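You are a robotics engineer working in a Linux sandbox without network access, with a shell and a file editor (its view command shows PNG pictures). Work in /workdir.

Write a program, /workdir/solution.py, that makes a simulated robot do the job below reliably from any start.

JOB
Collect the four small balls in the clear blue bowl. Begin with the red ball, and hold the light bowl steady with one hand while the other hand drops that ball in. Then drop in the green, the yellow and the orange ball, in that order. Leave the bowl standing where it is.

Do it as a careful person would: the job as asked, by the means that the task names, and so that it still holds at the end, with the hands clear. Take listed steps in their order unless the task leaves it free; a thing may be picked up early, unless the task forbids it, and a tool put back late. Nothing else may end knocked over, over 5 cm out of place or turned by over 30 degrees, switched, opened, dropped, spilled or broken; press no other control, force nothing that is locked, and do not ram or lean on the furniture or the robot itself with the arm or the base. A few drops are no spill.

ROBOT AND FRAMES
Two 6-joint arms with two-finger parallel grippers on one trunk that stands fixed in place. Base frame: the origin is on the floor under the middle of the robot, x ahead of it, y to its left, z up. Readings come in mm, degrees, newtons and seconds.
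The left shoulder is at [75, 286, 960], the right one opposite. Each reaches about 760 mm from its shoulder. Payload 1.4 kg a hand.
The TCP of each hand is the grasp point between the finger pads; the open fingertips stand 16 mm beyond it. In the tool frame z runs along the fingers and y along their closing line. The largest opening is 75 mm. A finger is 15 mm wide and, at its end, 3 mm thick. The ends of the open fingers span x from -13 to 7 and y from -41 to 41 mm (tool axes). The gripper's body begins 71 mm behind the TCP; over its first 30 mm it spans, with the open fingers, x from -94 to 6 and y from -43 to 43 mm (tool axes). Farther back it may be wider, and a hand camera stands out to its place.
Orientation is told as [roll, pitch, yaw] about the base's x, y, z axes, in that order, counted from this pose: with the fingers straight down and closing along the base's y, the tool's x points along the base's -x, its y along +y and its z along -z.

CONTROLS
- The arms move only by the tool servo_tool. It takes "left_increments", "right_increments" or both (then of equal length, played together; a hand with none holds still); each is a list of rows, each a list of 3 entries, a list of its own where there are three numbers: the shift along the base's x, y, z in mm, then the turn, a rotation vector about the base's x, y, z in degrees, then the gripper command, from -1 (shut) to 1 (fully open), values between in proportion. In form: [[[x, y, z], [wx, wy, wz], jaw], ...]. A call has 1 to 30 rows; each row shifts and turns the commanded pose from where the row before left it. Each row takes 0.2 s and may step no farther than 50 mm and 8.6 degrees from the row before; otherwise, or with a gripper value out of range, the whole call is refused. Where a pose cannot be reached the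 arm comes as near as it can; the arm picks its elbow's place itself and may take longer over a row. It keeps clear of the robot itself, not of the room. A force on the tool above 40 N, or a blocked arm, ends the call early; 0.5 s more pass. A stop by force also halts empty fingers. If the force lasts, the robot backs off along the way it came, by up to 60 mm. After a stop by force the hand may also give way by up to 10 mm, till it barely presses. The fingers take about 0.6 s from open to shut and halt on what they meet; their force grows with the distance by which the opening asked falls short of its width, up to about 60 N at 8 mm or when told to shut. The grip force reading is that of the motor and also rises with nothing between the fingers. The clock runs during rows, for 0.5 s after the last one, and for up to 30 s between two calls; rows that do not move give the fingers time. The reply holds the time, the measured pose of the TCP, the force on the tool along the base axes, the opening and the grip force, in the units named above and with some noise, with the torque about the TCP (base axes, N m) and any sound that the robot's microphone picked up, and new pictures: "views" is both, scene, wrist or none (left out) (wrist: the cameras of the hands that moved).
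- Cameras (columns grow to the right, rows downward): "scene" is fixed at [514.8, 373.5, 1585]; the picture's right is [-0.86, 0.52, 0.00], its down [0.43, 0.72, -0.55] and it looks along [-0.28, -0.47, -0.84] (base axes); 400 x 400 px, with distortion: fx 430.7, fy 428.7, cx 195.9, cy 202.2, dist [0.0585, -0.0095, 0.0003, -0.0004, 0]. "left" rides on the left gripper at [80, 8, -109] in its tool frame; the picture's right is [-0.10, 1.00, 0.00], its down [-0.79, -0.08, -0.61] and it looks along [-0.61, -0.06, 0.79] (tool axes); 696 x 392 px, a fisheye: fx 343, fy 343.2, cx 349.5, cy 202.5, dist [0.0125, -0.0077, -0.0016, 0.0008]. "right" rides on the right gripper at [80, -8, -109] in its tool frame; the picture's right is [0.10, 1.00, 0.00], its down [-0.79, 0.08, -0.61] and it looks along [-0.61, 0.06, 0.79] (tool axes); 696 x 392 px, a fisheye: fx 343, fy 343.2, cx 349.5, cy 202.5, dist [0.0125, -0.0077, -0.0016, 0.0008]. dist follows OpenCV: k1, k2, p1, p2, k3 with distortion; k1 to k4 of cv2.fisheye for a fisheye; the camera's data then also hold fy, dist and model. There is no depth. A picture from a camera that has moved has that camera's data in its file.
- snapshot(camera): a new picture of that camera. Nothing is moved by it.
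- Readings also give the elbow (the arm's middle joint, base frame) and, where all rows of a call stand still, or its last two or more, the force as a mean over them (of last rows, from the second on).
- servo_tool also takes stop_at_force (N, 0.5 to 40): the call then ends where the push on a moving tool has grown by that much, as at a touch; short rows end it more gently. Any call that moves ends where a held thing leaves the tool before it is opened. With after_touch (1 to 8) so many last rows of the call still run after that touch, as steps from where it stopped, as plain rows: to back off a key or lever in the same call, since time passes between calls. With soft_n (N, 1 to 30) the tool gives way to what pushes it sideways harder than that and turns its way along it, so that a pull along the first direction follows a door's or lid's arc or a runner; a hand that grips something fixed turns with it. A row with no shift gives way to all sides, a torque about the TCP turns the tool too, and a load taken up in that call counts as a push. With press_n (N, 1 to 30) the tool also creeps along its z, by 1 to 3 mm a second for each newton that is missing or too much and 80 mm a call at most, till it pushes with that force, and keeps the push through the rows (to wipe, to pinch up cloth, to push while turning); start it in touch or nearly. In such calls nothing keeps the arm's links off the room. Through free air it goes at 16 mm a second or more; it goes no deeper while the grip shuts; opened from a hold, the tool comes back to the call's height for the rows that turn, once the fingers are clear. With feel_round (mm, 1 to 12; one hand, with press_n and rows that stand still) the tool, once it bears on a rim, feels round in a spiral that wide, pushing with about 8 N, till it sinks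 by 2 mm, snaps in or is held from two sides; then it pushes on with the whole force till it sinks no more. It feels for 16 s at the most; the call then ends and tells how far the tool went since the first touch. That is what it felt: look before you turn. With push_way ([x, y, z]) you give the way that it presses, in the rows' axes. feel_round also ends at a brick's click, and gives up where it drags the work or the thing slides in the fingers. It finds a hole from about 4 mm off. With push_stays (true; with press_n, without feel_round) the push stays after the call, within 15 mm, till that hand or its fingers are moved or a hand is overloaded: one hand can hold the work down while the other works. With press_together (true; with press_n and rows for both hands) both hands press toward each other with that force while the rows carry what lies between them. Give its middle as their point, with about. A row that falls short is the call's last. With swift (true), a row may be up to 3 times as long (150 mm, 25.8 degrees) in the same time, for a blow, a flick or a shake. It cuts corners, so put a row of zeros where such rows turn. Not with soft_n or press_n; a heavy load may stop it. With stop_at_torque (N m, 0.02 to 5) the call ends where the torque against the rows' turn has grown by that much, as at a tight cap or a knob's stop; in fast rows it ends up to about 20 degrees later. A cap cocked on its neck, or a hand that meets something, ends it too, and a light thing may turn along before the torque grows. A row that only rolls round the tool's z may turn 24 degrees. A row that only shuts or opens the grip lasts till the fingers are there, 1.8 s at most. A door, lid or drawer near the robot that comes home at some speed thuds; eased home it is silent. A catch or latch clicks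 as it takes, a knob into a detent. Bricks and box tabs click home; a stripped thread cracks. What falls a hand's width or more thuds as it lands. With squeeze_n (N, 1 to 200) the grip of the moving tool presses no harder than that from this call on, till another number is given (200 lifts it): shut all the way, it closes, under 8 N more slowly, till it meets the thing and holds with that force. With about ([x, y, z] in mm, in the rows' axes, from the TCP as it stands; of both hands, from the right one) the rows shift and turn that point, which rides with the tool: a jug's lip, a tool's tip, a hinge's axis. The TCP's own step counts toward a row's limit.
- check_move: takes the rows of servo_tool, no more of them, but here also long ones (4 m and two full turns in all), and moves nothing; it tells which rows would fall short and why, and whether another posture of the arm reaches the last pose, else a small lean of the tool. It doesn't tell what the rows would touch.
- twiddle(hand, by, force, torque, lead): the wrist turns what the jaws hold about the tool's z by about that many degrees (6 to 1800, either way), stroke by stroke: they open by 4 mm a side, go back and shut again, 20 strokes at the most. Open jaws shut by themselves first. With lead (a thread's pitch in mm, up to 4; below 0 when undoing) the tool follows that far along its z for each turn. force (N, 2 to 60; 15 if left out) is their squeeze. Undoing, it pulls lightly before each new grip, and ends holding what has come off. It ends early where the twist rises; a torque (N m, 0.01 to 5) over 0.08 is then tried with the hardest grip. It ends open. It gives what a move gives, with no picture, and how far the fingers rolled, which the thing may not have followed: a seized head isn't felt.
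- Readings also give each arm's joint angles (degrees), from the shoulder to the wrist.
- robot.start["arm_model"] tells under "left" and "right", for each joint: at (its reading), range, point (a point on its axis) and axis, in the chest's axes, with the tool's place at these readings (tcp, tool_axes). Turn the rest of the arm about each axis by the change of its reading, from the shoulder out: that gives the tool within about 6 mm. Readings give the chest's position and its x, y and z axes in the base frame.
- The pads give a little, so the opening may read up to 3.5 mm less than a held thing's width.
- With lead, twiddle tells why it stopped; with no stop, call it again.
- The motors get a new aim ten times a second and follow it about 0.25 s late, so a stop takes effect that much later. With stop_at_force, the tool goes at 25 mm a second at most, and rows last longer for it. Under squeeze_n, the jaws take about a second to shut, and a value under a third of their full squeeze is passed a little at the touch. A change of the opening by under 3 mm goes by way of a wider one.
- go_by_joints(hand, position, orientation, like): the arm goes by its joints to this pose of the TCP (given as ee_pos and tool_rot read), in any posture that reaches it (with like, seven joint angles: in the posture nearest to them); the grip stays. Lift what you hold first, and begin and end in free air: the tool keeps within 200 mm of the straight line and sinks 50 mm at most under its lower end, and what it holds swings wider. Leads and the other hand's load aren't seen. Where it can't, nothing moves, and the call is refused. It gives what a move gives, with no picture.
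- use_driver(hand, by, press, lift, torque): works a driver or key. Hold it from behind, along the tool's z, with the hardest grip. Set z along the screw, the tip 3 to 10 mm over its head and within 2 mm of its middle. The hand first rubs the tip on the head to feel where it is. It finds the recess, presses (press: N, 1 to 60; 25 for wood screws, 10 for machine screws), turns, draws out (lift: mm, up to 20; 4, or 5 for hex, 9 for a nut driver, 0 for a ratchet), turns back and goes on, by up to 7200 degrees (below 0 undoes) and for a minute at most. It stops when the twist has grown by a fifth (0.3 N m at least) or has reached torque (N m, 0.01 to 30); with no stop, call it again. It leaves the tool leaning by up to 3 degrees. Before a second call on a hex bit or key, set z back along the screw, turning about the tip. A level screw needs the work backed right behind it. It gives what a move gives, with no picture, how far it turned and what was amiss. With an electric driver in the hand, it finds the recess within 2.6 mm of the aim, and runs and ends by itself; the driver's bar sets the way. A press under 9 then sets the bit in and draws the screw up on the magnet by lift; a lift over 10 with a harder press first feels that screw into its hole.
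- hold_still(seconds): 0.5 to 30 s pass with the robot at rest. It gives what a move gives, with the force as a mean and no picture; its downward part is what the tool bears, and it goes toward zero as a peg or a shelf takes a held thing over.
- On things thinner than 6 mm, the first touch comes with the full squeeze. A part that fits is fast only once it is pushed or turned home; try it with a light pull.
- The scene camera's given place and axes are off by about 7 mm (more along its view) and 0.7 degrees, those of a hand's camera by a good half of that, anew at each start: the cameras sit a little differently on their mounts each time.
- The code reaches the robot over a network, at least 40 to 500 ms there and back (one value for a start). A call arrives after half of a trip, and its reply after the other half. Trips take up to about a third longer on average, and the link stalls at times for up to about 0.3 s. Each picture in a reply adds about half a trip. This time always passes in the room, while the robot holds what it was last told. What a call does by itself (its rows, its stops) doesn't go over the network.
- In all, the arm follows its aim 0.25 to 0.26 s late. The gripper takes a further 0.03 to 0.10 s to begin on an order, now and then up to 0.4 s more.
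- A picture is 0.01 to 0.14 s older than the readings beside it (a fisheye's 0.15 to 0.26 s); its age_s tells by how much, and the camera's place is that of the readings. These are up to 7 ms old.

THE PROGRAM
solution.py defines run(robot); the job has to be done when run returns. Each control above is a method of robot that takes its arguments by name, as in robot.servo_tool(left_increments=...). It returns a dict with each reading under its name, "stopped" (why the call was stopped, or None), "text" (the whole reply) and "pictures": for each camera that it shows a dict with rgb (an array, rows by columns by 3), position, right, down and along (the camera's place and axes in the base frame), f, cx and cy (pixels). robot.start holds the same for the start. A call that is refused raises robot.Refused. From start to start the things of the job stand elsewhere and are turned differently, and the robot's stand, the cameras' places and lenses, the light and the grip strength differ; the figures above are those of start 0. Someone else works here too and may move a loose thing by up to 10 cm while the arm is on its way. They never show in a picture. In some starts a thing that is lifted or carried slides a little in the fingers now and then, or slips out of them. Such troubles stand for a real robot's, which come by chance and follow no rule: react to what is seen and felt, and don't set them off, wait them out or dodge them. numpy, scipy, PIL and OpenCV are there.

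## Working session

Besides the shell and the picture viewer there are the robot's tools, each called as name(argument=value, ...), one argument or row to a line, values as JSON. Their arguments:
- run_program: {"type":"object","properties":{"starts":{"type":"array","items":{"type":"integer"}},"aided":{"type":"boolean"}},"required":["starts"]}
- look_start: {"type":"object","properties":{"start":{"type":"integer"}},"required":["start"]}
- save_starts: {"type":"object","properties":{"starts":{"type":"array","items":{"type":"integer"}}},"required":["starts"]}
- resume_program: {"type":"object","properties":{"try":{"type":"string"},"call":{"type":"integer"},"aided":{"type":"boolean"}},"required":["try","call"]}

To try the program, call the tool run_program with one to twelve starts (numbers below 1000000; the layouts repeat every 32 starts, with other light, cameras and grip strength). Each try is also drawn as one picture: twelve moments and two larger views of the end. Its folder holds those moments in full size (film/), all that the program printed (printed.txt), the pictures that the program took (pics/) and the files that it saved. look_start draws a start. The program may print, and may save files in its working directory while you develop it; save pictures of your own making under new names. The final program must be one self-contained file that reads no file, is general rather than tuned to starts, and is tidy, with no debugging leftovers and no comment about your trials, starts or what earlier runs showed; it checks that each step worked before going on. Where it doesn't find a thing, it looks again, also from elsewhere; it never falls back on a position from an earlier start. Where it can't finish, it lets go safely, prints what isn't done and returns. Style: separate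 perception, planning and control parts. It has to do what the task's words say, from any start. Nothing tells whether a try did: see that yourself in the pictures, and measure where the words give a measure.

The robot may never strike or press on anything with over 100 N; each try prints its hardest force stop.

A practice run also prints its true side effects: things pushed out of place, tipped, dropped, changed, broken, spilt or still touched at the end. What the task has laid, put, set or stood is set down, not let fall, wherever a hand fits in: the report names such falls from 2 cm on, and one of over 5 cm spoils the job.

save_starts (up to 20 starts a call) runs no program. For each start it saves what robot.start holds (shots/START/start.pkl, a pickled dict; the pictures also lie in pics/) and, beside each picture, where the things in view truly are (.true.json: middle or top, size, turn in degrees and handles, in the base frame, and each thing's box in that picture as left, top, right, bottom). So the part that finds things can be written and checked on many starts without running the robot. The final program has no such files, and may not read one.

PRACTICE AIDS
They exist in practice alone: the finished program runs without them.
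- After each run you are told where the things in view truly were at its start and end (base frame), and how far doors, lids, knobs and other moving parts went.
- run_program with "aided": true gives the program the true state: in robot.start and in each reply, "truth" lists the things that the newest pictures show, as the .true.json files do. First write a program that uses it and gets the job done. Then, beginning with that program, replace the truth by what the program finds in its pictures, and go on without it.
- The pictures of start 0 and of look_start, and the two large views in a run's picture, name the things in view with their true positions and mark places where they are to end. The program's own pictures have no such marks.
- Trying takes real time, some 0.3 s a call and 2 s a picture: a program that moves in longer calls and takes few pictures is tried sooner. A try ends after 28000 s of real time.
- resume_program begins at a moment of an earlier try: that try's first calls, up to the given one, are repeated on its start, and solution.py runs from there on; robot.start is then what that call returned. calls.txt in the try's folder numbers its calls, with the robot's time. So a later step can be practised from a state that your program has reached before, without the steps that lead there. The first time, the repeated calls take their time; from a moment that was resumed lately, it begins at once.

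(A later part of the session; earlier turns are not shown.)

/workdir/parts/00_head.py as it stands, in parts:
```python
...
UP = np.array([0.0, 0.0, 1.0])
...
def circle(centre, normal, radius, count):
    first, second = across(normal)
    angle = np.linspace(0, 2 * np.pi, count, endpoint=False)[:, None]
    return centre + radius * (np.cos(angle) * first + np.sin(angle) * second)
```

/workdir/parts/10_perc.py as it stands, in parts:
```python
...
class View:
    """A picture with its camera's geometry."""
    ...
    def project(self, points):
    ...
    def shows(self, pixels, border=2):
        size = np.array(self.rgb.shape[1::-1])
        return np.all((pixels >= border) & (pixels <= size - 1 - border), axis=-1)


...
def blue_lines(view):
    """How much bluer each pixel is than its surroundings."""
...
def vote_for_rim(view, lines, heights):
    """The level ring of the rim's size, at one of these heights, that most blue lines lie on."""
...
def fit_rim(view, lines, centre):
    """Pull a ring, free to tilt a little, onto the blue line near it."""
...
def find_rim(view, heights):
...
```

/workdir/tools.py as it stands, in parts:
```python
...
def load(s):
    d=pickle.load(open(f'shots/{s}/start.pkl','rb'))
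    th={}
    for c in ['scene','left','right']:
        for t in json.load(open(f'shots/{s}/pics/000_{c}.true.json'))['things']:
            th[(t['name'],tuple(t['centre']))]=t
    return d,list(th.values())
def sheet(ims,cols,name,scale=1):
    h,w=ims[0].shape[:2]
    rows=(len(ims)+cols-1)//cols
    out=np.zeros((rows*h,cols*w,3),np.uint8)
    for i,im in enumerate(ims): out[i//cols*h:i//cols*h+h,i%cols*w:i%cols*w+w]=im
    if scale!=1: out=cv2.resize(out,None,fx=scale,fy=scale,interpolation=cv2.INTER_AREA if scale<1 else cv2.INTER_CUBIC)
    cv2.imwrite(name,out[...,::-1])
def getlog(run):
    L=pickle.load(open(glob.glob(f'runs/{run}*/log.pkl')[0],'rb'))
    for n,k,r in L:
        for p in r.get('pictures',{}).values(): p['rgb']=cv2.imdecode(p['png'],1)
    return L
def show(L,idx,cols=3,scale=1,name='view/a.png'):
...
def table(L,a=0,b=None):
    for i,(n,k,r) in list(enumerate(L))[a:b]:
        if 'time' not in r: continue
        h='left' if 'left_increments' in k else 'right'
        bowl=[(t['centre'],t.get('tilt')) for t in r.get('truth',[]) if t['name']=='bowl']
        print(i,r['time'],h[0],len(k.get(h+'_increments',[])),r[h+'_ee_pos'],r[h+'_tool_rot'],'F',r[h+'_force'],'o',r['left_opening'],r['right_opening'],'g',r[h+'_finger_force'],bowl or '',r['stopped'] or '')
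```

```bash
cd /workdir && cat parts/30_ctrl.py parts/90_dev.py tools.py
```

```text
# ======================================================================================
# Control
# ======================================================================================

TRAVEL_SPEED, CARRY_SPEED, NEAR_SPEED = 40.0, 28.0, 15.0    # mm a row
BALL_SQUEEZE, RIM_SQUEEZE = 25.0, 15.0                      # N
MAX_ROWS = 30
ATTEMPTS = 7


class Trouble(Exception):
    """A step did not work out; the ball can be tried afresh."""


class Moved(Trouble):
    """The target is not where the plan had it."""


class GiveUp(Exception):
    """The job cannot be finished."""


def other(hand):
    return HANDS[1 - HANDS.index(hand)]


class Rig:
    """The robot's calls and its newest readings."""

    def __init__(self, robot):
        self.robot = robot
        self.reading = robot.start
        self.jaw = dict.fromkeys(HANDS, 1.0)
        self._mount_errors = {hand: [] for hand in HANDS}

    def pose(self, hand):
        angles = Rotation.from_euler("xyz", self.reading[f"{hand}_tool_rot"], degrees=True)
        return Pose(np.array(self.reading[f"{hand}_ee_pos"], float), angles.as_matrix() @ FINGERS_DOWN)

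    def joints(self, hand):
        return np.array(self.reading[f"{hand}_joint angles"], float)

    def opening(self, hand):
        return self.reading[f"{hand}_opening"]

    def _play(self, hand, rows, views="none", **options):
        for first in range(0, len(rows), MAX_ROWS):
            shown = views if first + MAX_ROWS >= len(rows) else "none"
            self.reading = self.robot.servo_tool(**{f"{hand}_increments": rows[first:first + MAX_ROWS]},
                                                 views=shown, **options)
            if self.reading["stopped"]:
                raise Trouble(f"the {hand} hand was stopped: {self.reading['stopped']}")

    def _rest(self, hand, count):
        return [[[0.0] * 3, [0.0] * 3, self.jaw[hand]]] * count

    def follow(self, hand, poses, speed, views="none", opening=None):
        """Move through the poses, setting the fingers on the way; rests a moment before a picture."""
        if opening is not None:
            self.jaw[hand] = 2 * opening / FULL_OPENING - 1
        rows = path_rows(self.pose(hand), poses, speed, self.jaw[hand])
        self._play(hand, rows + self._rest(hand, 0 if views == "none" else 2), views)
        short = np.linalg.norm(self.pose(hand).position - poses[-1].position)
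        twist = np.linalg.norm(turn_vector(self.pose(hand).rotation @ poses[-1].rotation.T))
        if short > 25 or twist > 8:
            raise Trouble(f"the {hand} hand fell {short:.0f} mm and {twist:.0f} degrees short")

    def fingers(self, hand, opening, views="none", **options):
        self.jaw[hand] = 2 * opening / FULL_OPENING - 1
        self._play(hand, self._rest(hand, 3), views, **options)

    def wait(self, hand, views):
        self._play(hand, self._rest(hand, 2), views)

    def views(self):
        """The newest pictures: the scene's view or None, and a (view, TCP) pair for each hand's."""
        pictures = self.reading["pictures"]
        hand_views = []
        for hand in (hand for hand in HANDS if hand in pictures):
            pose, errors = self.pose(hand), self._mount_errors[hand]
            if len(errors) < 5 and self.opening(hand) > FULL_OPENING - 1.5:
                error = mount_error(View(pictures[hand]), hand, pose.position, pose.rotation)
                if error is not None:
                    errors.append(error)
            shift = pose.rotation @ np.median(errors, axis=0) if errors else np.zeros(3)
            hand_views.append((View(pictures[hand], shift), pose.position))
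        return View(pictures["scene"]) if "scene" in pictures else None, hand_views


class Job:
    def __init__(self, robot):
        self.rig = Rig(robot)
        self.world = World()
        start = robot.start
        self.arms = {hand: Arm(start["arm_model"][hand], start["chest position"], start["chest axes"])
                     for hand in HANDS}
        self.collected = []
        self.holder = None                          # the hand that is on the bowl's rim
        self.way_out = dict.fromkeys(HANDS)         # for a hand that is down: the pose to back out to
        self.parked = dict.fromkeys(HANDS, False)
        self.failed = {hand: [] for hand in HANDS}  # tool rotations that led to trouble

    # ---- looking ----

    def look(self):
        return self.world.update(*self.rig.views())

    def search(self, name):
        """Look for a thing afresh, with the arms out of the way, then from several places over the table."""
        self.world.known.pop(name, None)
        self.release_bowl()
        for hand in HANDS:
            self.park(hand, "both")
            self.look()
        for bearing, reach in ((0, 330), (-45, 330), (-25, 470), (20, 450), (60, 330), (95, 300)):
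            for hand in HANDS:
                if name in self.world.known:
                    return
                self.park(other(hand))
                self.travel(hand, self.lookout(hand, bearing, reach), TRAVEL_SPEED, "both")
                self.look()
        if name not in self.world.known:
            raise GiveUp(f"the {name if name == 'bowl' else name + ' ball'} is nowhere to be seen")

    def wait_for_ball(self, hand, colour):
        """Watch a ball that got away until it lies still; it is forgotten if it does not show."""
        last = None
        for _ in range(10):
            self.world.known.pop(colour, None)
            self.rig.wait(hand, "both")
            self.look()
            place = self.world.ball(colour) if colour in self.world.known else None
            if place is None or (last is not None and level_distance(place, last) < 4):
                return
            last = place

    # ---- moving ----

    def obstacles(self, hand, but=None):
        arm = self.arms[other(hand)]
        centres, radii = arm.spheres(self.rig.joints(other(hand))[None], self.rig.opening(other(hand)))
        balls = [self.world.ball(colour) for colour in ORDER
                 if colour != but and colour in self.world.known and colour not in self.collected]
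        if "bowl" in self.world.known:
            return Obstacles(self.world.bowl, balls, (centres[0], radii))
        return Obstacles(np.array([5000.0, 0.0, self.floor()]), balls, (centres[0], radii))

    def floor(self):
        return self.world.table if self.world._table_heights else BEAM[0, 2] - 50

    def lookout(self, hand, bearing, reach):
        return lookout(self.arms[hand], bearing, reach, max(self.floor() + 210, BEAM[1, 2] + 90))

    def travel(self, hand, goal, speed, views="none", opening=None):
        path = plan_path(self.arms[hand], self.obstacles(hand), self.rig.joints(hand), self.rig.pose(hand),
                         goal, self.rig.opening(hand))
        if path is None:
            self.failed[hand].append(goal.rotation)
            raise Trouble(f"the {hand} hand has no free way")
        self.parked[hand] = False
        self.rig.follow(hand, path, speed, views, opening)

    def park(self, hand, views="none"):
        if not self.parked[hand]:
            self.travel(hand, self.lookout(hand, 40, 280), TRAVEL_SPEED, views, FULL_OPENING)
            self.parked[hand] = True
        elif views != "none":
            self.rig.wait(hand, views)

    def back_out(self, hand, views="none"):
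        if self.way_out[hand] is not None:
            shift = self.way_out[hand]
            self.rig.follow(hand, [self.rig.pose(hand).shifted(shift)], CARRY_SPEED, views)
            self.way_out[hand] = None

    def aim(self, name, plan):
        """The plan's pose, set on the target as the newest picture of the hand's camera shows it."""
        seen = self.look().get(name)
        if seen is None:
            raise Moved(f"lost sight of the {name}")
        if level_distance(seen.place, plan.target) > 35:
            raise Moved(f"the {name} is not where it was")
        rotation = plan.pose.rotation
        if name == "bowl":
            rotation = turn(np.degrees(np.cross(UP, seen.found.normal))) @ rotation
        return Pose(seen.place - rotation @ plan.point, rotation)

    def close_in(self, hand, name, plan, shares, tolerance, opening):
        """Go down the plan's approach in stages, looking at each, till within the tolerance (tool axes)."""
        for stage, share in enumerate([*shares, 0, 0, 0, 0, None]):
            goal = self.aim(name, plan)
            pose = self.rig.pose(hand)
            miss = (goal.position - pose.position) @ pose.rotation
            trace(hand, name, share, miss)
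            if stage > len(shares) and np.all(np.abs(miss) < tolerance * (1 + 0.25 * (stage - len(shares) - 1))):
                return
            if share is None:
                raise Trouble(f"the {hand} hand does not settle at the {name}")
            self.way_out[hand] = (1 - share) * plan.approach
            self.rig.follow(hand, [goal.shifted(share * plan.approach)], NEAR_SPEED, "wrist", opening)

    # ---- the steps ----

    def choose_hand(self, colour):
        """The hand that best reaches both the ball and the bowl."""
        costs = {}
        for hand in HANDS:
            obstacles = self.obstacles(hand, but=colour)
            if other(hand) != self.holder:
                rest = self.lookout(other(hand), 40, 280)
                obstacles.other_arm = spheres_at(self.arms[other(hand)], rest, FULL_OPENING)
            picks = plan_pick(self.arms[hand], obstacles, self.world.ball(colour), self.failed[hand])
            if picks and plan_drop(self.arms[hand], obstacles, picks[0].point, self.release_point()):
                costs[hand] = picks[0].cost + 0.1 * level_distance(self.world.ball(colour), self.arms[hand].foot)
        if not costs:
            raise Trouble(f"no hand can get at the {colour} ball")
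        return min(costs, key=costs.get)

    def release_point(self):
        holder_at = self.rig.pose(self.holder).position if self.holder else None
        return release_point(self.world.bowl, not self.collected, holder_at)

    def hold_bowl(self, hand, colour):
        self.park(other(hand))
        plan = plan_steadying(self.arms[hand], self.arms[other(hand)], self.obstacles(hand, but=colour),
                              self.world.ball(colour), self.failed[hand])
        if plan is None:
            raise Trouble(f"the {hand} hand has no place on the rim")
        self.travel(hand, plan.hover.shifted(25 * UP), TRAVEL_SPEED, "both", FULL_OPENING)
        self.close_in(hand, "bowl", plan, (0.9, 0.45), np.array([6.0, 1.5, 4.0]), HOLD_OPENING)
        self.holder = hand
        self.rig.fingers(hand, 0, "wrist", squeeze_n=RIM_SQUEEZE)
        pose = self.rig.pose(hand)
        miss = (self.aim("bowl", plan).position - pose.position) @ pose.rotation
        trace(hand, "held", None, miss)
        if self.rig.opening(hand) > 10 or np.any(np.abs(miss) > [15, 6, 12]):
            raise Trouble("the rim is not between the fingers")

    def release_bowl(self):
        if self.holder is not None:
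            hand, self.holder = self.holder, None
            self.rig.fingers(hand, HOLD_OPENING)
            self.back_out(hand)

    def holds_ball(self, hand):
        return 17 < self.rig.opening(hand) < 2 * BALL_RADIUS + 4

    def pick(self, hand, colour):
        """Grip the ball and lift it; returns where it sits in the tool."""
        plans = plan_pick(self.arms[hand], self.obstacles(hand, but=colour), self.world.ball(colour),
                          self.failed[hand])
        if not plans:
            self.release_bowl()
            raise Trouble(f"the {hand} hand cannot get at the {colour} ball")
        plan = plans[0]
        self.travel(hand, plan.hover, TRAVEL_SPEED, "both", FULL_OPENING)
        self.close_in(hand, colour, plan, (0.45, 0.13), np.array([2.5, 3.5, 1.8]), PICK_OPENING)
        self.rig.fingers(hand, 0, squeeze_n=BALL_SQUEEZE)
        if not self.holds_ball(hand):
            raise Trouble(f"the fingers missed the {colour} ball")
        self.back_out(hand)
        if not self.holds_ball(hand):
            raise Trouble(f"the {colour} ball slipped out")
        return plan.point

    def drop(self, hand, colour, grip):
        for _ in range(4):
            plans = plan_drop(self.arms[hand], self.obstacles(hand, but=colour), grip, self.release_point(),
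                              self.failed[hand])
            if not plans:
                raise Trouble(f"the {hand} hand cannot get into the bowl")
            plan = plans[0]
            self.travel(hand, plan.hover, CARRY_SPEED, "both")
            try:
                goal = self.aim("bowl", plan)
                break
            except Moved:
                continue
        else:
            raise Trouble("the bowl does not show under the hand")
        trace(hand, "drop", None, goal.position + plan.approach - self.rig.pose(hand).position)
        self.way_out[hand] = plan.approach
        self.rig.follow(hand, [goal.shifted(0.8 * plan.approach), goal], NEAR_SPEED, "wrist")
        if not self.holds_ball(hand):
            raise Trouble(f"the {colour} ball slipped out")
        self.rig.fingers(hand, DROP_OPENING)
        self.back_out(hand, "both")

    def in_bowl(self, hand, colour):
        self.world.known.pop(colour, None)
        self.look()
        return colour in self.world.known and self.world.in_bowl(colour)

    def recover(self, hand, colour):
        if self.rig.opening(hand) < PICK_OPENING - 5:
            self.rig.fingers(hand, DROP_OPENING)
        for each in HANDS:
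            if each != self.holder:
                self.back_out(each)
        self.wait_for_ball(hand, colour)

    def collect(self, colour):
        hand = HANDS[0]
        self.failed = {hand: [] for hand in HANDS}
        for _ in range(ATTEMPTS):
            try:
                for name in ("bowl", colour):
                    if name not in self.world.known:
                        self.search(name)
                if self.world.in_bowl(colour):
                    break
                hand = self.choose_hand(colour)
                if colour != ORDER[0]:
                    self.park(other(hand))
                elif self.holder != other(hand):
                    self.release_bowl()
                    self.hold_bowl(other(hand), colour)
                self.drop(hand, colour, self.pick(hand, colour))
                if self.in_bowl(hand, colour):
                    break
                raise Trouble(f"the {colour} ball does not show in the bowl")
            except Trouble as trouble:
                print(f"Trying again: {trouble}.")
                self.recover(hand, colour)
        else:
            raise GiveUp(f"the {colour} ball could not be brought in")
        self.collected.append(colour)
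        if self.holder is not None:
            self.park(other(self.holder))
            self.release_bowl()

    def work(self):
        self.look()
        for hand in HANDS:
            self.park(hand, "wrist")
            self.look()
        for colour in ORDER:
            self.collect(colour)

    def withdraw(self):
        self.release_bowl()
        for hand in HANDS:
            self.back_out(hand)
        for hand in HANDS:
            self.park(hand)


def run(robot):
    job = Job(robot)
    try:
        job.work()
    except GiveUp as reason:
        print(f"Stopping: {reason}.")
    job.withdraw()
    missing = [colour for colour in ORDER if colour not in job.collected]
    print(f"Not in the bowl: {', '.join(missing)}." if missing else "All four balls are in the bowl.")


import pickle as _pickle, traceback as _tb
_LOG = []
np.set_printoptions(suppress=True, precision=1, linewidth=200)
def trace(*a): print('   ', len(_LOG), *a)
class _Spy:
    def __init__(s, r): s._r = r; s.start = r.start; s.Refused = r.Refused; _LOG.append(('start', {}, r.start))
    def __getattr__(s, n):
        def f(**k):
            r = getattr(s._r, n)(**k); _LOG.append((n, k, r))
            odd = {a: b for a, b in r.items() if b and (a == 'stopped' or ' hand' in a or 'sound' in a or 'hear' in a)}
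            if odd: print('  !', len(_LOG) - 1, odd)
            return r
        return f
_run = run
def run(robot):
    try: _run(_Spy(robot))
    finally:
        for n, k, r in _LOG:
            for p in r.get('pictures', {}).values(): p['png'] = cv2.imencode('.png', p.pop('rgb'))[1]
        _pickle.dump(_LOG, open('log.pkl', 'wb'))
import pickle, json, numpy as np, cv2, glob
def load(s):
    d=pickle.load(open(f'shots/{s}/start.pkl','rb'))
    th={}
    for c in ['scene','left','right']:
        for t in json.load(open(f'shots/{s}/pics/000_{c}.true.json'))['things']:
            th[(t['name'],tuple(t['centre']))]=t
    return d,list(th.values())
def sheet(ims,cols,name,scale=1):
    h,w=ims[0].shape[:2]
    rows=(len(ims)+cols-1)//cols
    out=np.zeros((rows*h,cols*w,3),np.uint8)
    for i,im in enumerate(ims): out[i//cols*h:i//cols*h+h,i%cols*w:i%cols*w+w]=im
    if scale!=1: out=cv2.resize(out,None,fx=scale,fy=scale,interpolation=cv2.INTER_AREA if scale<1 else cv2.INTER_CUBIC)
    cv2.imwrite(name,out[...,::-1])
def getlog(run):
    L=pickle.load(open(glob.glob(f'runs/{run}*/log.pkl')[0],'rb'))
    for n,k,r in L:
        for p in r.get('pictures',{}).values(): p['rgb']=cv2.imdecode(p['png'],1)
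    return L
def show(L,idx,cols=3,scale=1,name='view/a.png'):
    ims=[]
    for i in idx:
        want=None
        if isinstance(i,tuple): i,want=i
        for c,p in L[i][2]['pictures'].items():
            if (want is None and c=='scene') or (want and c!=want): continue
            im=np.zeros((400,696,3),np.uint8); a=p['rgb']; im[:a.shape[0],:a.shape[1]]=a
            cv2.putText(im,f'{i} {c}',(5,385),0,.8,(0,255,0),2); ims.append(im)
    sheet(ims,cols,name,scale)
def table(L,a=0,b=None):
    for i,(n,k,r) in list(enumerate(L))[a:b]:
        if 'time' not in r: continue
        h='left' if 'left_increments' in k else 'right'
        bowl=[(t['centre'],t.get('tilt')) for t in r.get('truth',[]) if t['name']=='bowl']
        print(i,r['time'],h[0],len(k.get(h+'_increments',[])),r[h+'_ee_pos'],r[h+'_tool_rot'],'F',r[h+'_force'],'o',r['left_opening'],r['right_opening'],'g',r[h+'_finger_force'],bowl or '',r['stopped'] or '')
```

```bash
cd /workdir && ls runs; for s in 3 5 6 12; do echo "== $s"; cat runs/005_start$s/printed.txt | head -60; done
```

```text
003_start0
004_start0
005_start1
005_start10
005_start11
005_start12
005_start2
005_start3
005_start4
005_start5
005_start6
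005_start7
005_start8
005_start9
== 3
    4 left bowl 0.9 [ 19.9   6.7 107.5]
    5 left bowl 0.45 [ 8.3 -0.2 67.2]
    6 left bowl 0 [ 2.9 -1.6 30.7]
    7 left bowl 0 [-1.7 -3.3 -0.8]
    8 left bowl 0 [-0.6 -2.2 -3.2]
    9 left bowl 0 [ 0.  -0.1 -2.4]
    10 left held None [-1.1  2.  -3. ]
    11 right red 0.45 [ 34.8   0.9 109.1]
    12 right red 0.13 [-6.6 -3.5 41.4]
    13 right red 0 [ 7.4 -2.  22.4]
    14 right red 0 [-2.1 -2.   0.3]
    17 right drop None [  1.6  -6.5 -13.9]
    24 left green 0.45 [ 26.4  11.9 113.1]
    25 left green 0.13 [12.5 -5.7 55. ]
    26 left green 0 [ 1.7 -6.2 16.4]
    27 left green 0 [-1.1 -1.7 -0.6]
    30 left drop None [ 0.3  4.5 -4.6]
    35 right yellow 0.45 [  4.7  -6.6 107.1]
    36 right yellow 0.13 [-0.1 -1.7 54.3]
    37 right yellow 0 [-4.8 -0.8 12.2]
    38 right yellow 0 [-6.5  0.4 -1.4]
    39 right yellow 0 [ 2.7  1.1 -1.7]
    42 right drop None [-11.7  -5.1  -7.2]
    47 left orange 0.45 [ -0.6   8.  102. ]
    48 left orange 0.13 [ 1.2  3.  55.6]
    49 left orange 0 [-0.4 -1.4 14.5]
    50 left orange 0 [ 0.1 -3.4 -0.2]
    53 left drop None [-1.1  3.  -9.7]
All four balls are in the bowl.
== 5
    4 left bowl 0.9 [30.4  8.7 88.2]
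    5 left bowl 0.45 [23.7  9.4 60.1]
    6 left bowl 0 [12.4  0.2 29.6]
    7 left bowl 0 [ 1.1 -0.8 -0.1]
    8 left held None [-0.6  2.7 -3.6]
    9 right red 0.45 [  5.9   1.5 116.2]
    10 right red 0.13 [ 3.  -0.4 52.1]
    11 right red 0 [-1.8  0.4 16. ]
    12 right red 0 [-4.   2.6 -1.4]
    13 right red 0 [-3.9  2.6 -1.4]
    14 right red 0 [-3.3  2.1 -1.7]
    17 right drop None [-7.8  1.6 -6.5]
    24 left green 0.45 [ 20.1   2.8 120.7]
    25 left green 0.13 [10.9  1.2 48.6]
    26 left green 0 [ 7.   2.2 17.6]
    27 left green 0 [-0.   1.  -0.1]
    30 left drop None [-1.6 -9.6 -2.7]
    35 right yellow 0.45 [  3.5   4.2 112.9]
    36 right yellow 0.13 [ 2.6  0.8 54. ]
    37 right yellow 0 [-0.9 -2.1 13.8]
    38 right yellow 0 [-0.4 -2.1  0.6]
    41 right drop None [ -5.3   0.9 -13.7]
    46 left orange 0.45 [ 13.8   0.6 111.1]
    47 left orange 0.13 [ 9.5  2.4 50.6]
    48 left orange 0 [ 6.7  3.6 16.7]
    49 left orange 0 [-0.3  2.3 -1.6]
    52 left drop None [-3.  -5.  -2.1]
All four balls are in the bowl.
== 6
    4 left bowl 0.9 [-26.3  -6.7  80.5]
    5 left bowl 0.45 [-8.3  0.6 64.7]
    6 left bowl 0 [-3.9  1.4 31.4]
    7 left bowl 0 [-0.8  3.1 -0.8]
    8 left bowl 0 [-1.2  0.5 -2.3]
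    9 left held None [ 0.8  3.5 -3. ]
    10 right red 0.45 [ 17.9   6.9 100.7]
    11 right red 0.13 [22.2  4.  52.9]
    12 right red 0 [13.4  1.1 14. ]
    13 right red 0 [ 2.  -0.8 -3.7]
    14 right red 0 [ 1.5 -0.6 -3.7]
    15 right red 0 [ 1.4 -0.7 -3.6]
    16 right red None [-6.4 -1.8 -1.1]
Trying again: the right hand does not settle at the red.
    20 right red 0.45 [58.9 -0.6 79.1]
    21 right red 0.13 [15.6 -2.3 32.1]
    22 right red 0 [17.   0.9 20.9]
    23 right red 0 [3.2 1.3 1.2]
    24 right red 0 [ 0.5  1.6 -1.2]
    27 right drop None [-13.3  19.4   1.3]
    34 left green 0.45 [  8.6  -3.6 112.1]
    35 left green 0.13 [ 4.2 -3.4 57.7]
    36 left green 0 [ 2.3 -0.2 17.6]
    37 left green 0 [ 1.1  0.2 -0.4]
    40 left drop None [-19.7  -2.5  -9.3]
    45 right yellow 0.45 [47.9 -3.3 96.4]
    46 right yellow 0.13 [29.3 -3.2 42. ]
    47 right yellow 0 [12.1 -3.1 10.4]
    48 right yellow 0 [ 1.4  0.3 -1. ]
    51 right drop None [ 0.1 21.3 -4. ]
    56 left orange 0.45 [ 22.5  -3.8 108.2]
    57 left orange 0.13 [10.5 -2.9 51.8]
    58 left orange 0 [ 1.8  1.4 12.4]
    59 left orange 0 [-2.2  0.8 -1.5]
    62 left drop None [-11.6   0.1 -12.8]
All four balls are in the bowl.
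== 12
    4 left bowl 0.9 [25.2  3.5 91.8]
    5 left bowl 0.45 [19.3  2.7 50.6]
    6 left bowl 0 [12.2 -2.9 28.2]
    7 left bowl 0 [4.3 2.3 4.3]
    8 left bowl 0 [2.8 1.  2.1]
Trying again: lost sight of the bowl.
    12 right red 0.45 [ 18.4   7.7 114.1]
    13 right red 0.13 [-1.  -0.3 55.7]
    14 right red 0 [-6.  -2.2 13.6]
    15 right red 0 [-2.4 -1.8 -0.3]
    18 right drop None [-17.1   4.5 -13.3]
    25 left green 0.45 [  3.6  -5.4 110. ]
    26 left green 0.13 [-0.4  4.5 59. ]
    27 left green 0 [-3.6  1.9 15.1]
    28 left green 0 [-1.6  3.8  2.4]
    29 left green 0 [ 0.2  2.1 -1. ]
    32 left drop None [ -1.9 -11.4  -2.6]
    37 right yellow 0.45 [ 23.7  14.3 116.2]
    38 right yellow 0.13 [ 8.7  1.3 51.2]
    39 right yellow 0 [-0.7 -0.8 15.6]
    40 right yellow 0 [-5.8 -1.6  0.2]
    41 right yellow 0 [-5.5 -1.5  0. ]
    42 right yellow 0 [ 4.4 -0.6 -2.4]
    43 right yellow None [ 3.8 -0.7 -2.4]
    46 right drop None [ -7.8   1.5 -13.7]
    51 left orange 0.45 [ -3.7   8.6 114. ]
    52 left orange 0.13 [ 2.9  5.  53.4]
    53 left orange 0 [ 3.   1.8 14.4]
    54 left orange 0 [ 0.7  0.2 -0.4]
    57 left drop None [-1.2 -7.1 -8.4]
All four balls are in the bowl.
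```

```bash
cd /workdir && cat ev7.py; python3 -c "
from tools import *
L=getlog('005_start12')
show(L,[5,6,7,8],2,1)
table(L,0,12)
print(L[8][2]['text'])
print(L[8][2].keys())
"
```

```text
import os,time,sys,glob
from tools import *
exec(''.join(open(f).read() for f in sorted(glob.glob('parts/[012]*.py'))))
np.set_printoptions(suppress=True,linewidth=200,precision=2)
def pose(r,h): return Pose(np.array(r[h+'_ee_pos']),Rotation.from_euler('xyz',r[h+'_tool_rot'],degrees=True).as_matrix()@FINGERS_DOWN)
run=sys.argv[1]; H=sys.argv[2]
L=getlog(run); d=L[0][2]
arm=Arm(d['arm_model'][H],d['chest position'],d['chest axes'])
cmd=pose(d,H); qp=np.array(d[H+'_joint angles']); qcp=qp
for i,(n,k,r) in enumerate(L):
    if H+'_increments' not in k: continue
    for s,w,j in k[H+'_increments']: cmd=Pose(cmd.position+s,turn(w)@cmd.rotation)
    q=np.array(r[H+'_joint angles']); p=pose(r,H); tcp,rot,pts,ax=arm.forward(q[None])
    J=np.concatenate([np.cross(ax[0],tcp[0]-pts[0]),ax[0]],1).T
    e=np.degrees(np.linalg.lstsq(J,np.r_[cmd.position-p.position,np.radians(turn_vector(cmd.rotation@p.rotation.T))],rcond=None)[0])
    m=[0,1,3,4,5,6]
    print(i,'fk',(tcp[0]-p.position).round(1),'cmd-p',(cmd.position-p.position).round(1),'dq',(q-qp)[m].round(1),'e',e[m].round(2)); qp=q
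0 0.0 r 0 [257.6, -471.4, 1007.3] [-0.7, 0.1, -0.4] F [0.1, -0.1, 0.7] o 75.1 74.8 g 0.0 [([460.0, -7.0, 778.0], 0)] 
1 4.9 l 15 [276.2, 479.4, 951.0] [0.0, -14.5, 40.0] F [2.6, 1.5, 0.9] o 75.1 74.8 g 0.0 [([460.0, -7.0, 778.0], 0)] 
2 7.9 r 9 [275.1, -481.1, 952.4] [-0.3, -14.5, -39.7] F [3.6, -1.9, 0.7] o 75.1 74.8 g 0.1 [([460.0, -7.0, 778.0], 0)] 
3 24.4 l 17 [497.2, 61.4, 907.9] [-16.6, -18.1, -24.5] F [-12.4, 4.7, -2.5] o 75.1 74.8 g 0.0 [([460.0, -7.0, 778.0], 0)] 
4 27.1 l 6 [497.8, 55.0, 868.6] [-19.1, -19.6, -24.3] F [4.9, -2.2, -0.4] o 30.1 74.8 g 0.1 [([460.0, -7.0, 778.0], 0)] 
5 29.4 l 5 [495.2, 52.5, 844.7] [-19.6, -20.5, -24.3] F [-2.1, 0.7, -0.2] o 30.1 74.8 g 0.0 [([460.0, -7.0, 778.0], 0)] 
6 31.6 l 6 [488.5, 41.3, 822.3] [-19.7, -21.4, -24.0] F [3.5, -0.3, 0.6] o 30.1 74.8 g 0.2 [([460.0, -7.0, 778.0], 0)] 
7 33.6 l 4 [487.8, 42.3, 819.1] [-19.5, -21.3, -24.0] F [0.9, -0.1, -0.2] o 30.1 74.8 g 0.1 [([460.0, -7.0, 778.0], 0)] 
8 36.9 l 3 [488.1, 42.7, 818.1] [-19.1, -21.5, -24.0] F [-1.3, 1.5, 0.9] o 4.6 74.8 g 11.0 [([462.0, -7.0, 779.0], 2)] 
9 38.4 r 2 [274.2, -480.6, 951.9] [-0.3, -14.4, -39.8] F [2.6, -1.8, 0.7] o 4.6 74.8 g 0.0 [([462.0, -7.0, 779.0], 2)] 
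10 40.3 r 2 [274.2, -480.6, 951.8] [-0.3, -14.4, -39.8] F [1.8, -0.9, 0.4] o 4.6 74.8 g 0.0 [([462.0, -7.0, 779.0], 1)] 
11 45.9 r 12 [442.0, -228.5, 875.4] [0.4, -1.0, 14.6] F [-5.3, -1.5, -0.6] o 4.6 74.8 g 0.1 [([462.0, -8.0, 779.0], 1)] 
time: 36.9
left_ee_pos: [488.1, 42.7, 818.1]
left_tool_rot: [-19.1, -21.5, -24.0]
left_force: [-1.3, 1.5, 0.9]
left_mean force: [-1.12, 0.83, 0.03]
left_ft_torque: [0.02, -0.04, 0.02]
left_opening: 4.6
left_finger_force: 11.0
left_joint angles: [24.8, 47.8, 0.0, 76.4, 34.1, 71.2, 0.8]
left_elbow: [257.7, 210.4, 1137.7]
right_ee_pos: [274.2, -480.6, 951.9]
right_tool_rot: [-0.3, -14.4, -39.8]
right_force: [2.3, -1.6, 0.4]
right_mean force: [1.74, -1.45, 0.77]
right_ft_torque: [-0.02, 0.07, 0.04]
right_opening: 74.8
right_finger_force: 0.2
right_joint angles: [-40.0, -1.6, 0.0, 111.8, 55.4, 90.3, -0.2]
right_elbow: [68.8, -308.1, 1221.4]
left joints allow a turn about the tool's z of: [120.0, -120.0]
chest position: [0.2, -0.1, 960.1]
chest axes: [[1.0, 0.0, 0.0], [0.0, 1.0, 0.0], [0.0, 0.0, 1.0]]
dict_keys(['stopped', 'text', 'time', 'left_ee_pos', 'left_tool_rot', 'left_force', 'left_mean force', 'left_ft_torque', 'left_opening', 'left_finger_force', 'left_joint angles', 'left_elbow', 'right_ee_pos', 'right_tool_rot', 'right_force', 'right_mean force', 'right_ft_torque', 'right_opening', 'right_finger_force', 'right_joint angles', 'right_elbow', "left joints allow a turn about the tool's z of", 'chest position', 'chest axes', 'truth', 'pictures'])
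```

View /workdir/view/a.png

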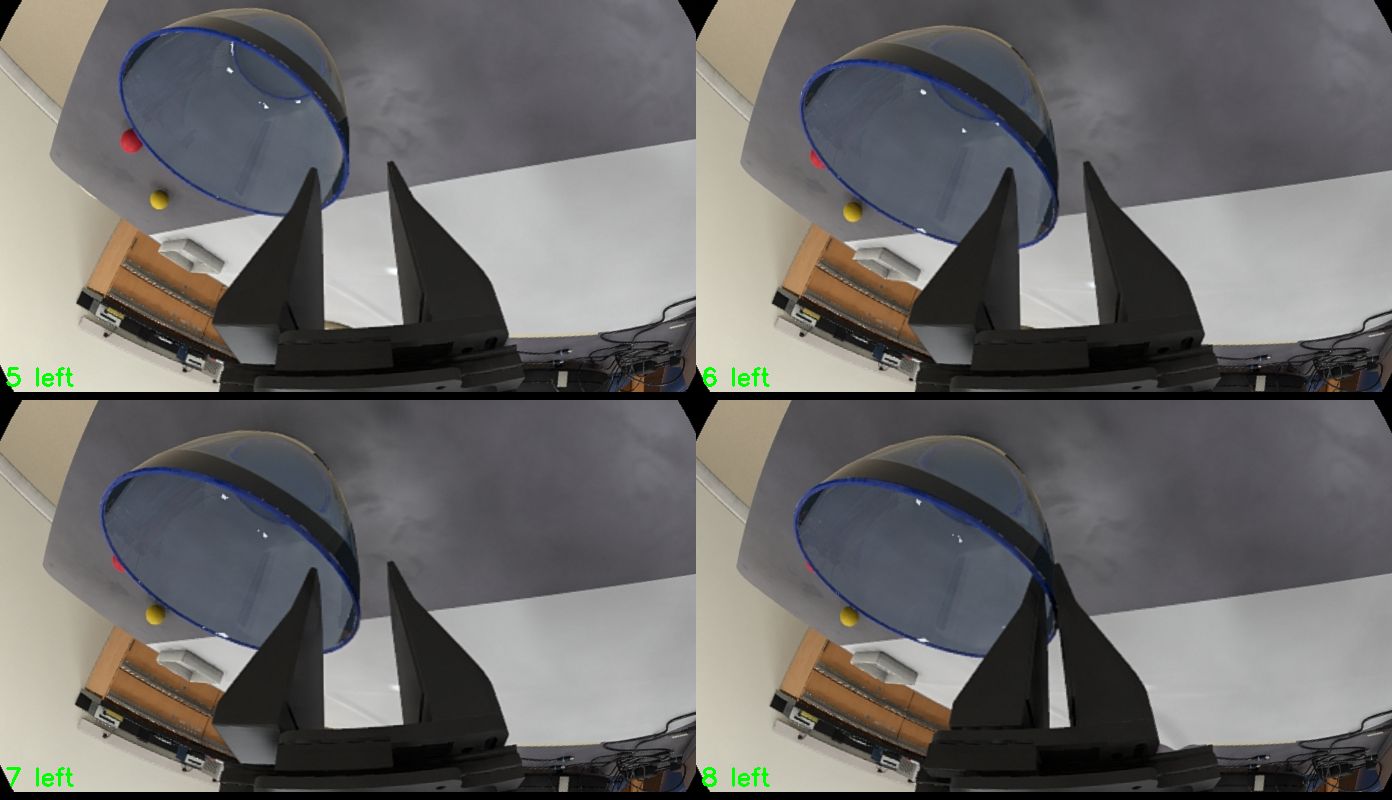

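```bash
cd /workdir && nproc && cat > ev8.py <<'EOF'
import os,time,sys,glob
os.environ['OMP_NUM_THREADS']='1'; os.environ['OPENBLAS_NUM_THREADS']='1'
from tools import *
exec(''.join(open(f).read() for f in sorted(glob.glob('parts/[012]*.py'))))
np.set_printoptions(suppress=True,linewidth=200,precision=1)
from multiprocessing import Pool
def job(run):
    out=[]
    L=getlog(run+'/')
    bowl=None
    for i,(n,k,r) in enumerate(L):
        for t in r.get('truth',[]):
            if t['name']=='bowl': bowl=np.array(t['centre'])+[0,0,38]
        for c,p in r.get('pictures',{}).items():
            if c=='scene' or bowl is None: continue
            v=View(p)
            vis=v.shows(v.project(circle(bowl,UP,66,60))).mean()
            rim=find_rim(v,816+np.arange(-24,25,12))
            d=np.linalg.norm(bowl-v.origin)
            if rim is None:
                if vis>0.5: out.append(f'{run} {i} {c} none vis {vis:.2f} d {d:.0f} h {v.origin[2]-816:.0f}')
            else:
                e=rim.centre-bowl; tilt=np.degrees(np.arccos(rim.normal[2]))
                if np.linalg.norm(e)>8+0.07*d or tilt>6 : out.append(f'{run} {i} {c} err {e} tilt {tilt:.1f} outline {rim.outline:.2f} vis {vis:.2f} d {d:.0f} h {v.origin[2]-816:.0f}')
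    return out
def getlog(run):
    L=pickle.load(open(f'runs/{run}log.pkl','rb'))
    for n,k,r in L:
        for p in r.get('pictures',{}).values(): p['rgb']=cv2.imdecode(p['png'],1)
    return L
if __name__=='__main__':
    runs=[os.path.basename(x) for x in sorted(glob.glob(f'runs/{sys.argv[1]}'))]
    with Pool(4) as P:
        for o in P.map(job,runs): print('\n'.join(o))
EOF
time python3 ev8.py '005_*'
```

```text
2
005_start1 45 left err [ 22.8 -30.  -21. ] tilt 2.0 outline 0.38 vis 0.32 d 385 h 102
005_start10 10 right err [ 16.2  23.6 -13.3] tilt 1.2 outline 0.42 vis 0.40 d 286 h 66
005_start10 15 right none vis 1.00 d 131 h 21
005_start10 28 left none vis 1.00 d 131 h 31
005_start10 40 right none vis 1.00 d 136 h 70
005_start10 52 left none vis 1.00 d 131 h 34
005_start11 17 right err [-1.8 11.2 13.2] tilt 4.6 outline 0.62 vis 1.00 d 112 h 71
005_start11 19 right err [ 1.6 15.  14.7] tilt 4.8 outline 0.81 vis 0.82 d 172 h 147
005_start12 8 left none vis 1.00 d 160 h 66
005_start12 11 right err [ 4.8 -3.2 -4.2] tilt 6.3 outline 0.66 vis 1.00 d 316 h 168
005_start12 12 right err [ 8.4 -3.2 -6.8] tilt 6.3 outline 0.78 vis 1.00 d 291 h 107
005_start12 13 right err [11.9 -4.8 -6.8] tilt 6.3 outline 0.54 vis 0.55 d 276 h 67
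005_start12 14 right err [14.8 -2.9 -7.3] tilt 6.2 outline 0.36 vis 0.35 d 271 h 52
005_start12 17 right err [-6.7 -7.4 -9. ] tilt 6.9 outline 0.82 vis 1.00 d 187 h 107
005_start12 18 right none vis 1.00 d 147 h 18
005_start12 20 right err [-5.8 -9.  -8.4] tilt 6.8 outline 0.90 vis 1.00 d 176 h 96

005_start3 13 right err [22.6  2.5  1.7] tilt 3.3 outline 0.41 vis 0.35 d 189 h 35
005_start3 38 right err [  9.3 -21.8  -3.5] tilt 3.3 outline 0.44 vis 0.50 d 221 h 52
005_start4 0 right err [57.7 -9.5 -3. ] tilt 1.3 outline 0.94 vis 0.60 d 624 h 298
005_start5 7 left none vis 1.00 d 162 h 62
005_start5 17 right none vis 1.00 d 137 h 23
005_start5 25 left none vis 0.73 d 193 h 55
005_start5 26 left none vis 0.67 d 192 h 37
005_start6 0 right none vis 1.00 d 581 h 301
005_start6 26 right err [14.1 21.2  5.6] tilt 6.0 outline 0.57 vis 0.68 d 163 h 130
005_start6 27 right err [ 5.  17.   9.2] tilt 4.9 outline 0.64 vis 1.00 d 115 h 40
005_start6 29 right err [10.5 20.8 10.8] tilt 5.1 outline 0.74 vis 0.75 d 163 h 117
005_start6 36 left err [ 11.9 -29.8  -4. ] tilt 1.1 outline 0.42 vis 0.42 d 259 h 51
005_start6 50 right err [ 7.4 24.1  0.6] tilt 5.4 outline 0.88 vis 0.90 d 187 h 159
005_start6 51 right err [ 0.2 23.   1. ] tilt 5.1 outline 0.81 vis 0.92 d 126 h 86
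005_start6 53 right err [ 6.2 25.4  1.8] tilt 6.1 outline 0.92 vis 0.80 d 176 h 148
005_start7 9 left none vis 1.00 d 274 h 201
005_start7 10 left none vis 0.75 d 250 h 142
005_start7 19 left none vis 1.00 d 273 h 200
005_start7 20 left none vis 0.60 d 239 h 149
005_start7 27 left none vis 1.00 d 262 h 184
005_start7 28 left none vis 1.00 d 262 h 184
005_start7 71 left none vis 1.00 d 276 h 204
005_start7 72 left none vis 0.80 d 250 h 140
005_start8 34 right none vis 1.00 d 321 h 164
005_start9 15 right none vis 1.00 d 126 h 49
real	0m34.625s
user	1m0.382s
sys	0m4.687s
```

```bash
cd /workdir && cat > ev9.py <<'EOF'
import os,time,sys,glob
from tools import *
exec(''.join(open(f).read() for f in sorted(glob.glob('parts/[012]*.py'))))
np.set_printoptions(suppress=True,linewidth=200,precision=1)
def getlog(run):
    L=pickle.load(open(f'runs/{run}/log.pkl','rb'))
    for n,k,r in L:
        for p in r.get('pictures',{}).values(): p['rgb']=cv2.imdecode(p['png'],1)
    return L
ims=[]
for a in sys.argv[1:]:
    run,i,c=a.split(':'); L=getlog(run); p=L[int(i)][2]['pictures'][c]; v=View(p)
    lines=blue_lines(v); g=vote_for_rim(v,lines,[h for h in 816+np.arange(-24,25,12) if h<v.origin[2]-40] or [v.origin[2]-40])
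    rim=fit_rim(v,lines,g)
    print(a,g,rim)
    im=np.clip(p['rgb']*0.6+lines[...,None]*600*np.array([0,0.6,1]),0,255).astype(np.uint8)
    for q in v.project(circle(g,UP,66,60)): cv2.circle(im,tuple(int(x) for x in q),1,(255,0,0),-1)
    if rim:
        for q in v.project(circle(rim.centre,rim.normal,66,60)): cv2.circle(im,tuple(int(x) for x in q),1,(0,255,0),-1)
    cv2.putText(im,a,(5,385),0,.6,(0,255,0),2); ims.append(im)
sheet(ims,2,'view/a.png')
EOF
python3 ev9.py 005_start12:8:left 005_start5:7:left 005_start7:9:left 005_start7:20:left 005_start8:34:right 005_start10:40:right
```

```text
005_start12:8:left [482. -74. 816.] None
005_start5:7:left [ 445.3 -125.8  816. ] None
005_start7:9:left [218.2 218.5 792. ] None
005_start7:20:left [219.9 227.4 792. ] None
005_start8:34:right [424.3  53.5 828. ] None
005_start10:40:right [ 996.4 -310.4  792. ] Rim(centre=array([1046.4, -331.4,  786.3]), normal=array([-0.2,  0. ,  1. ]), outline=np.float64(0.225))
```

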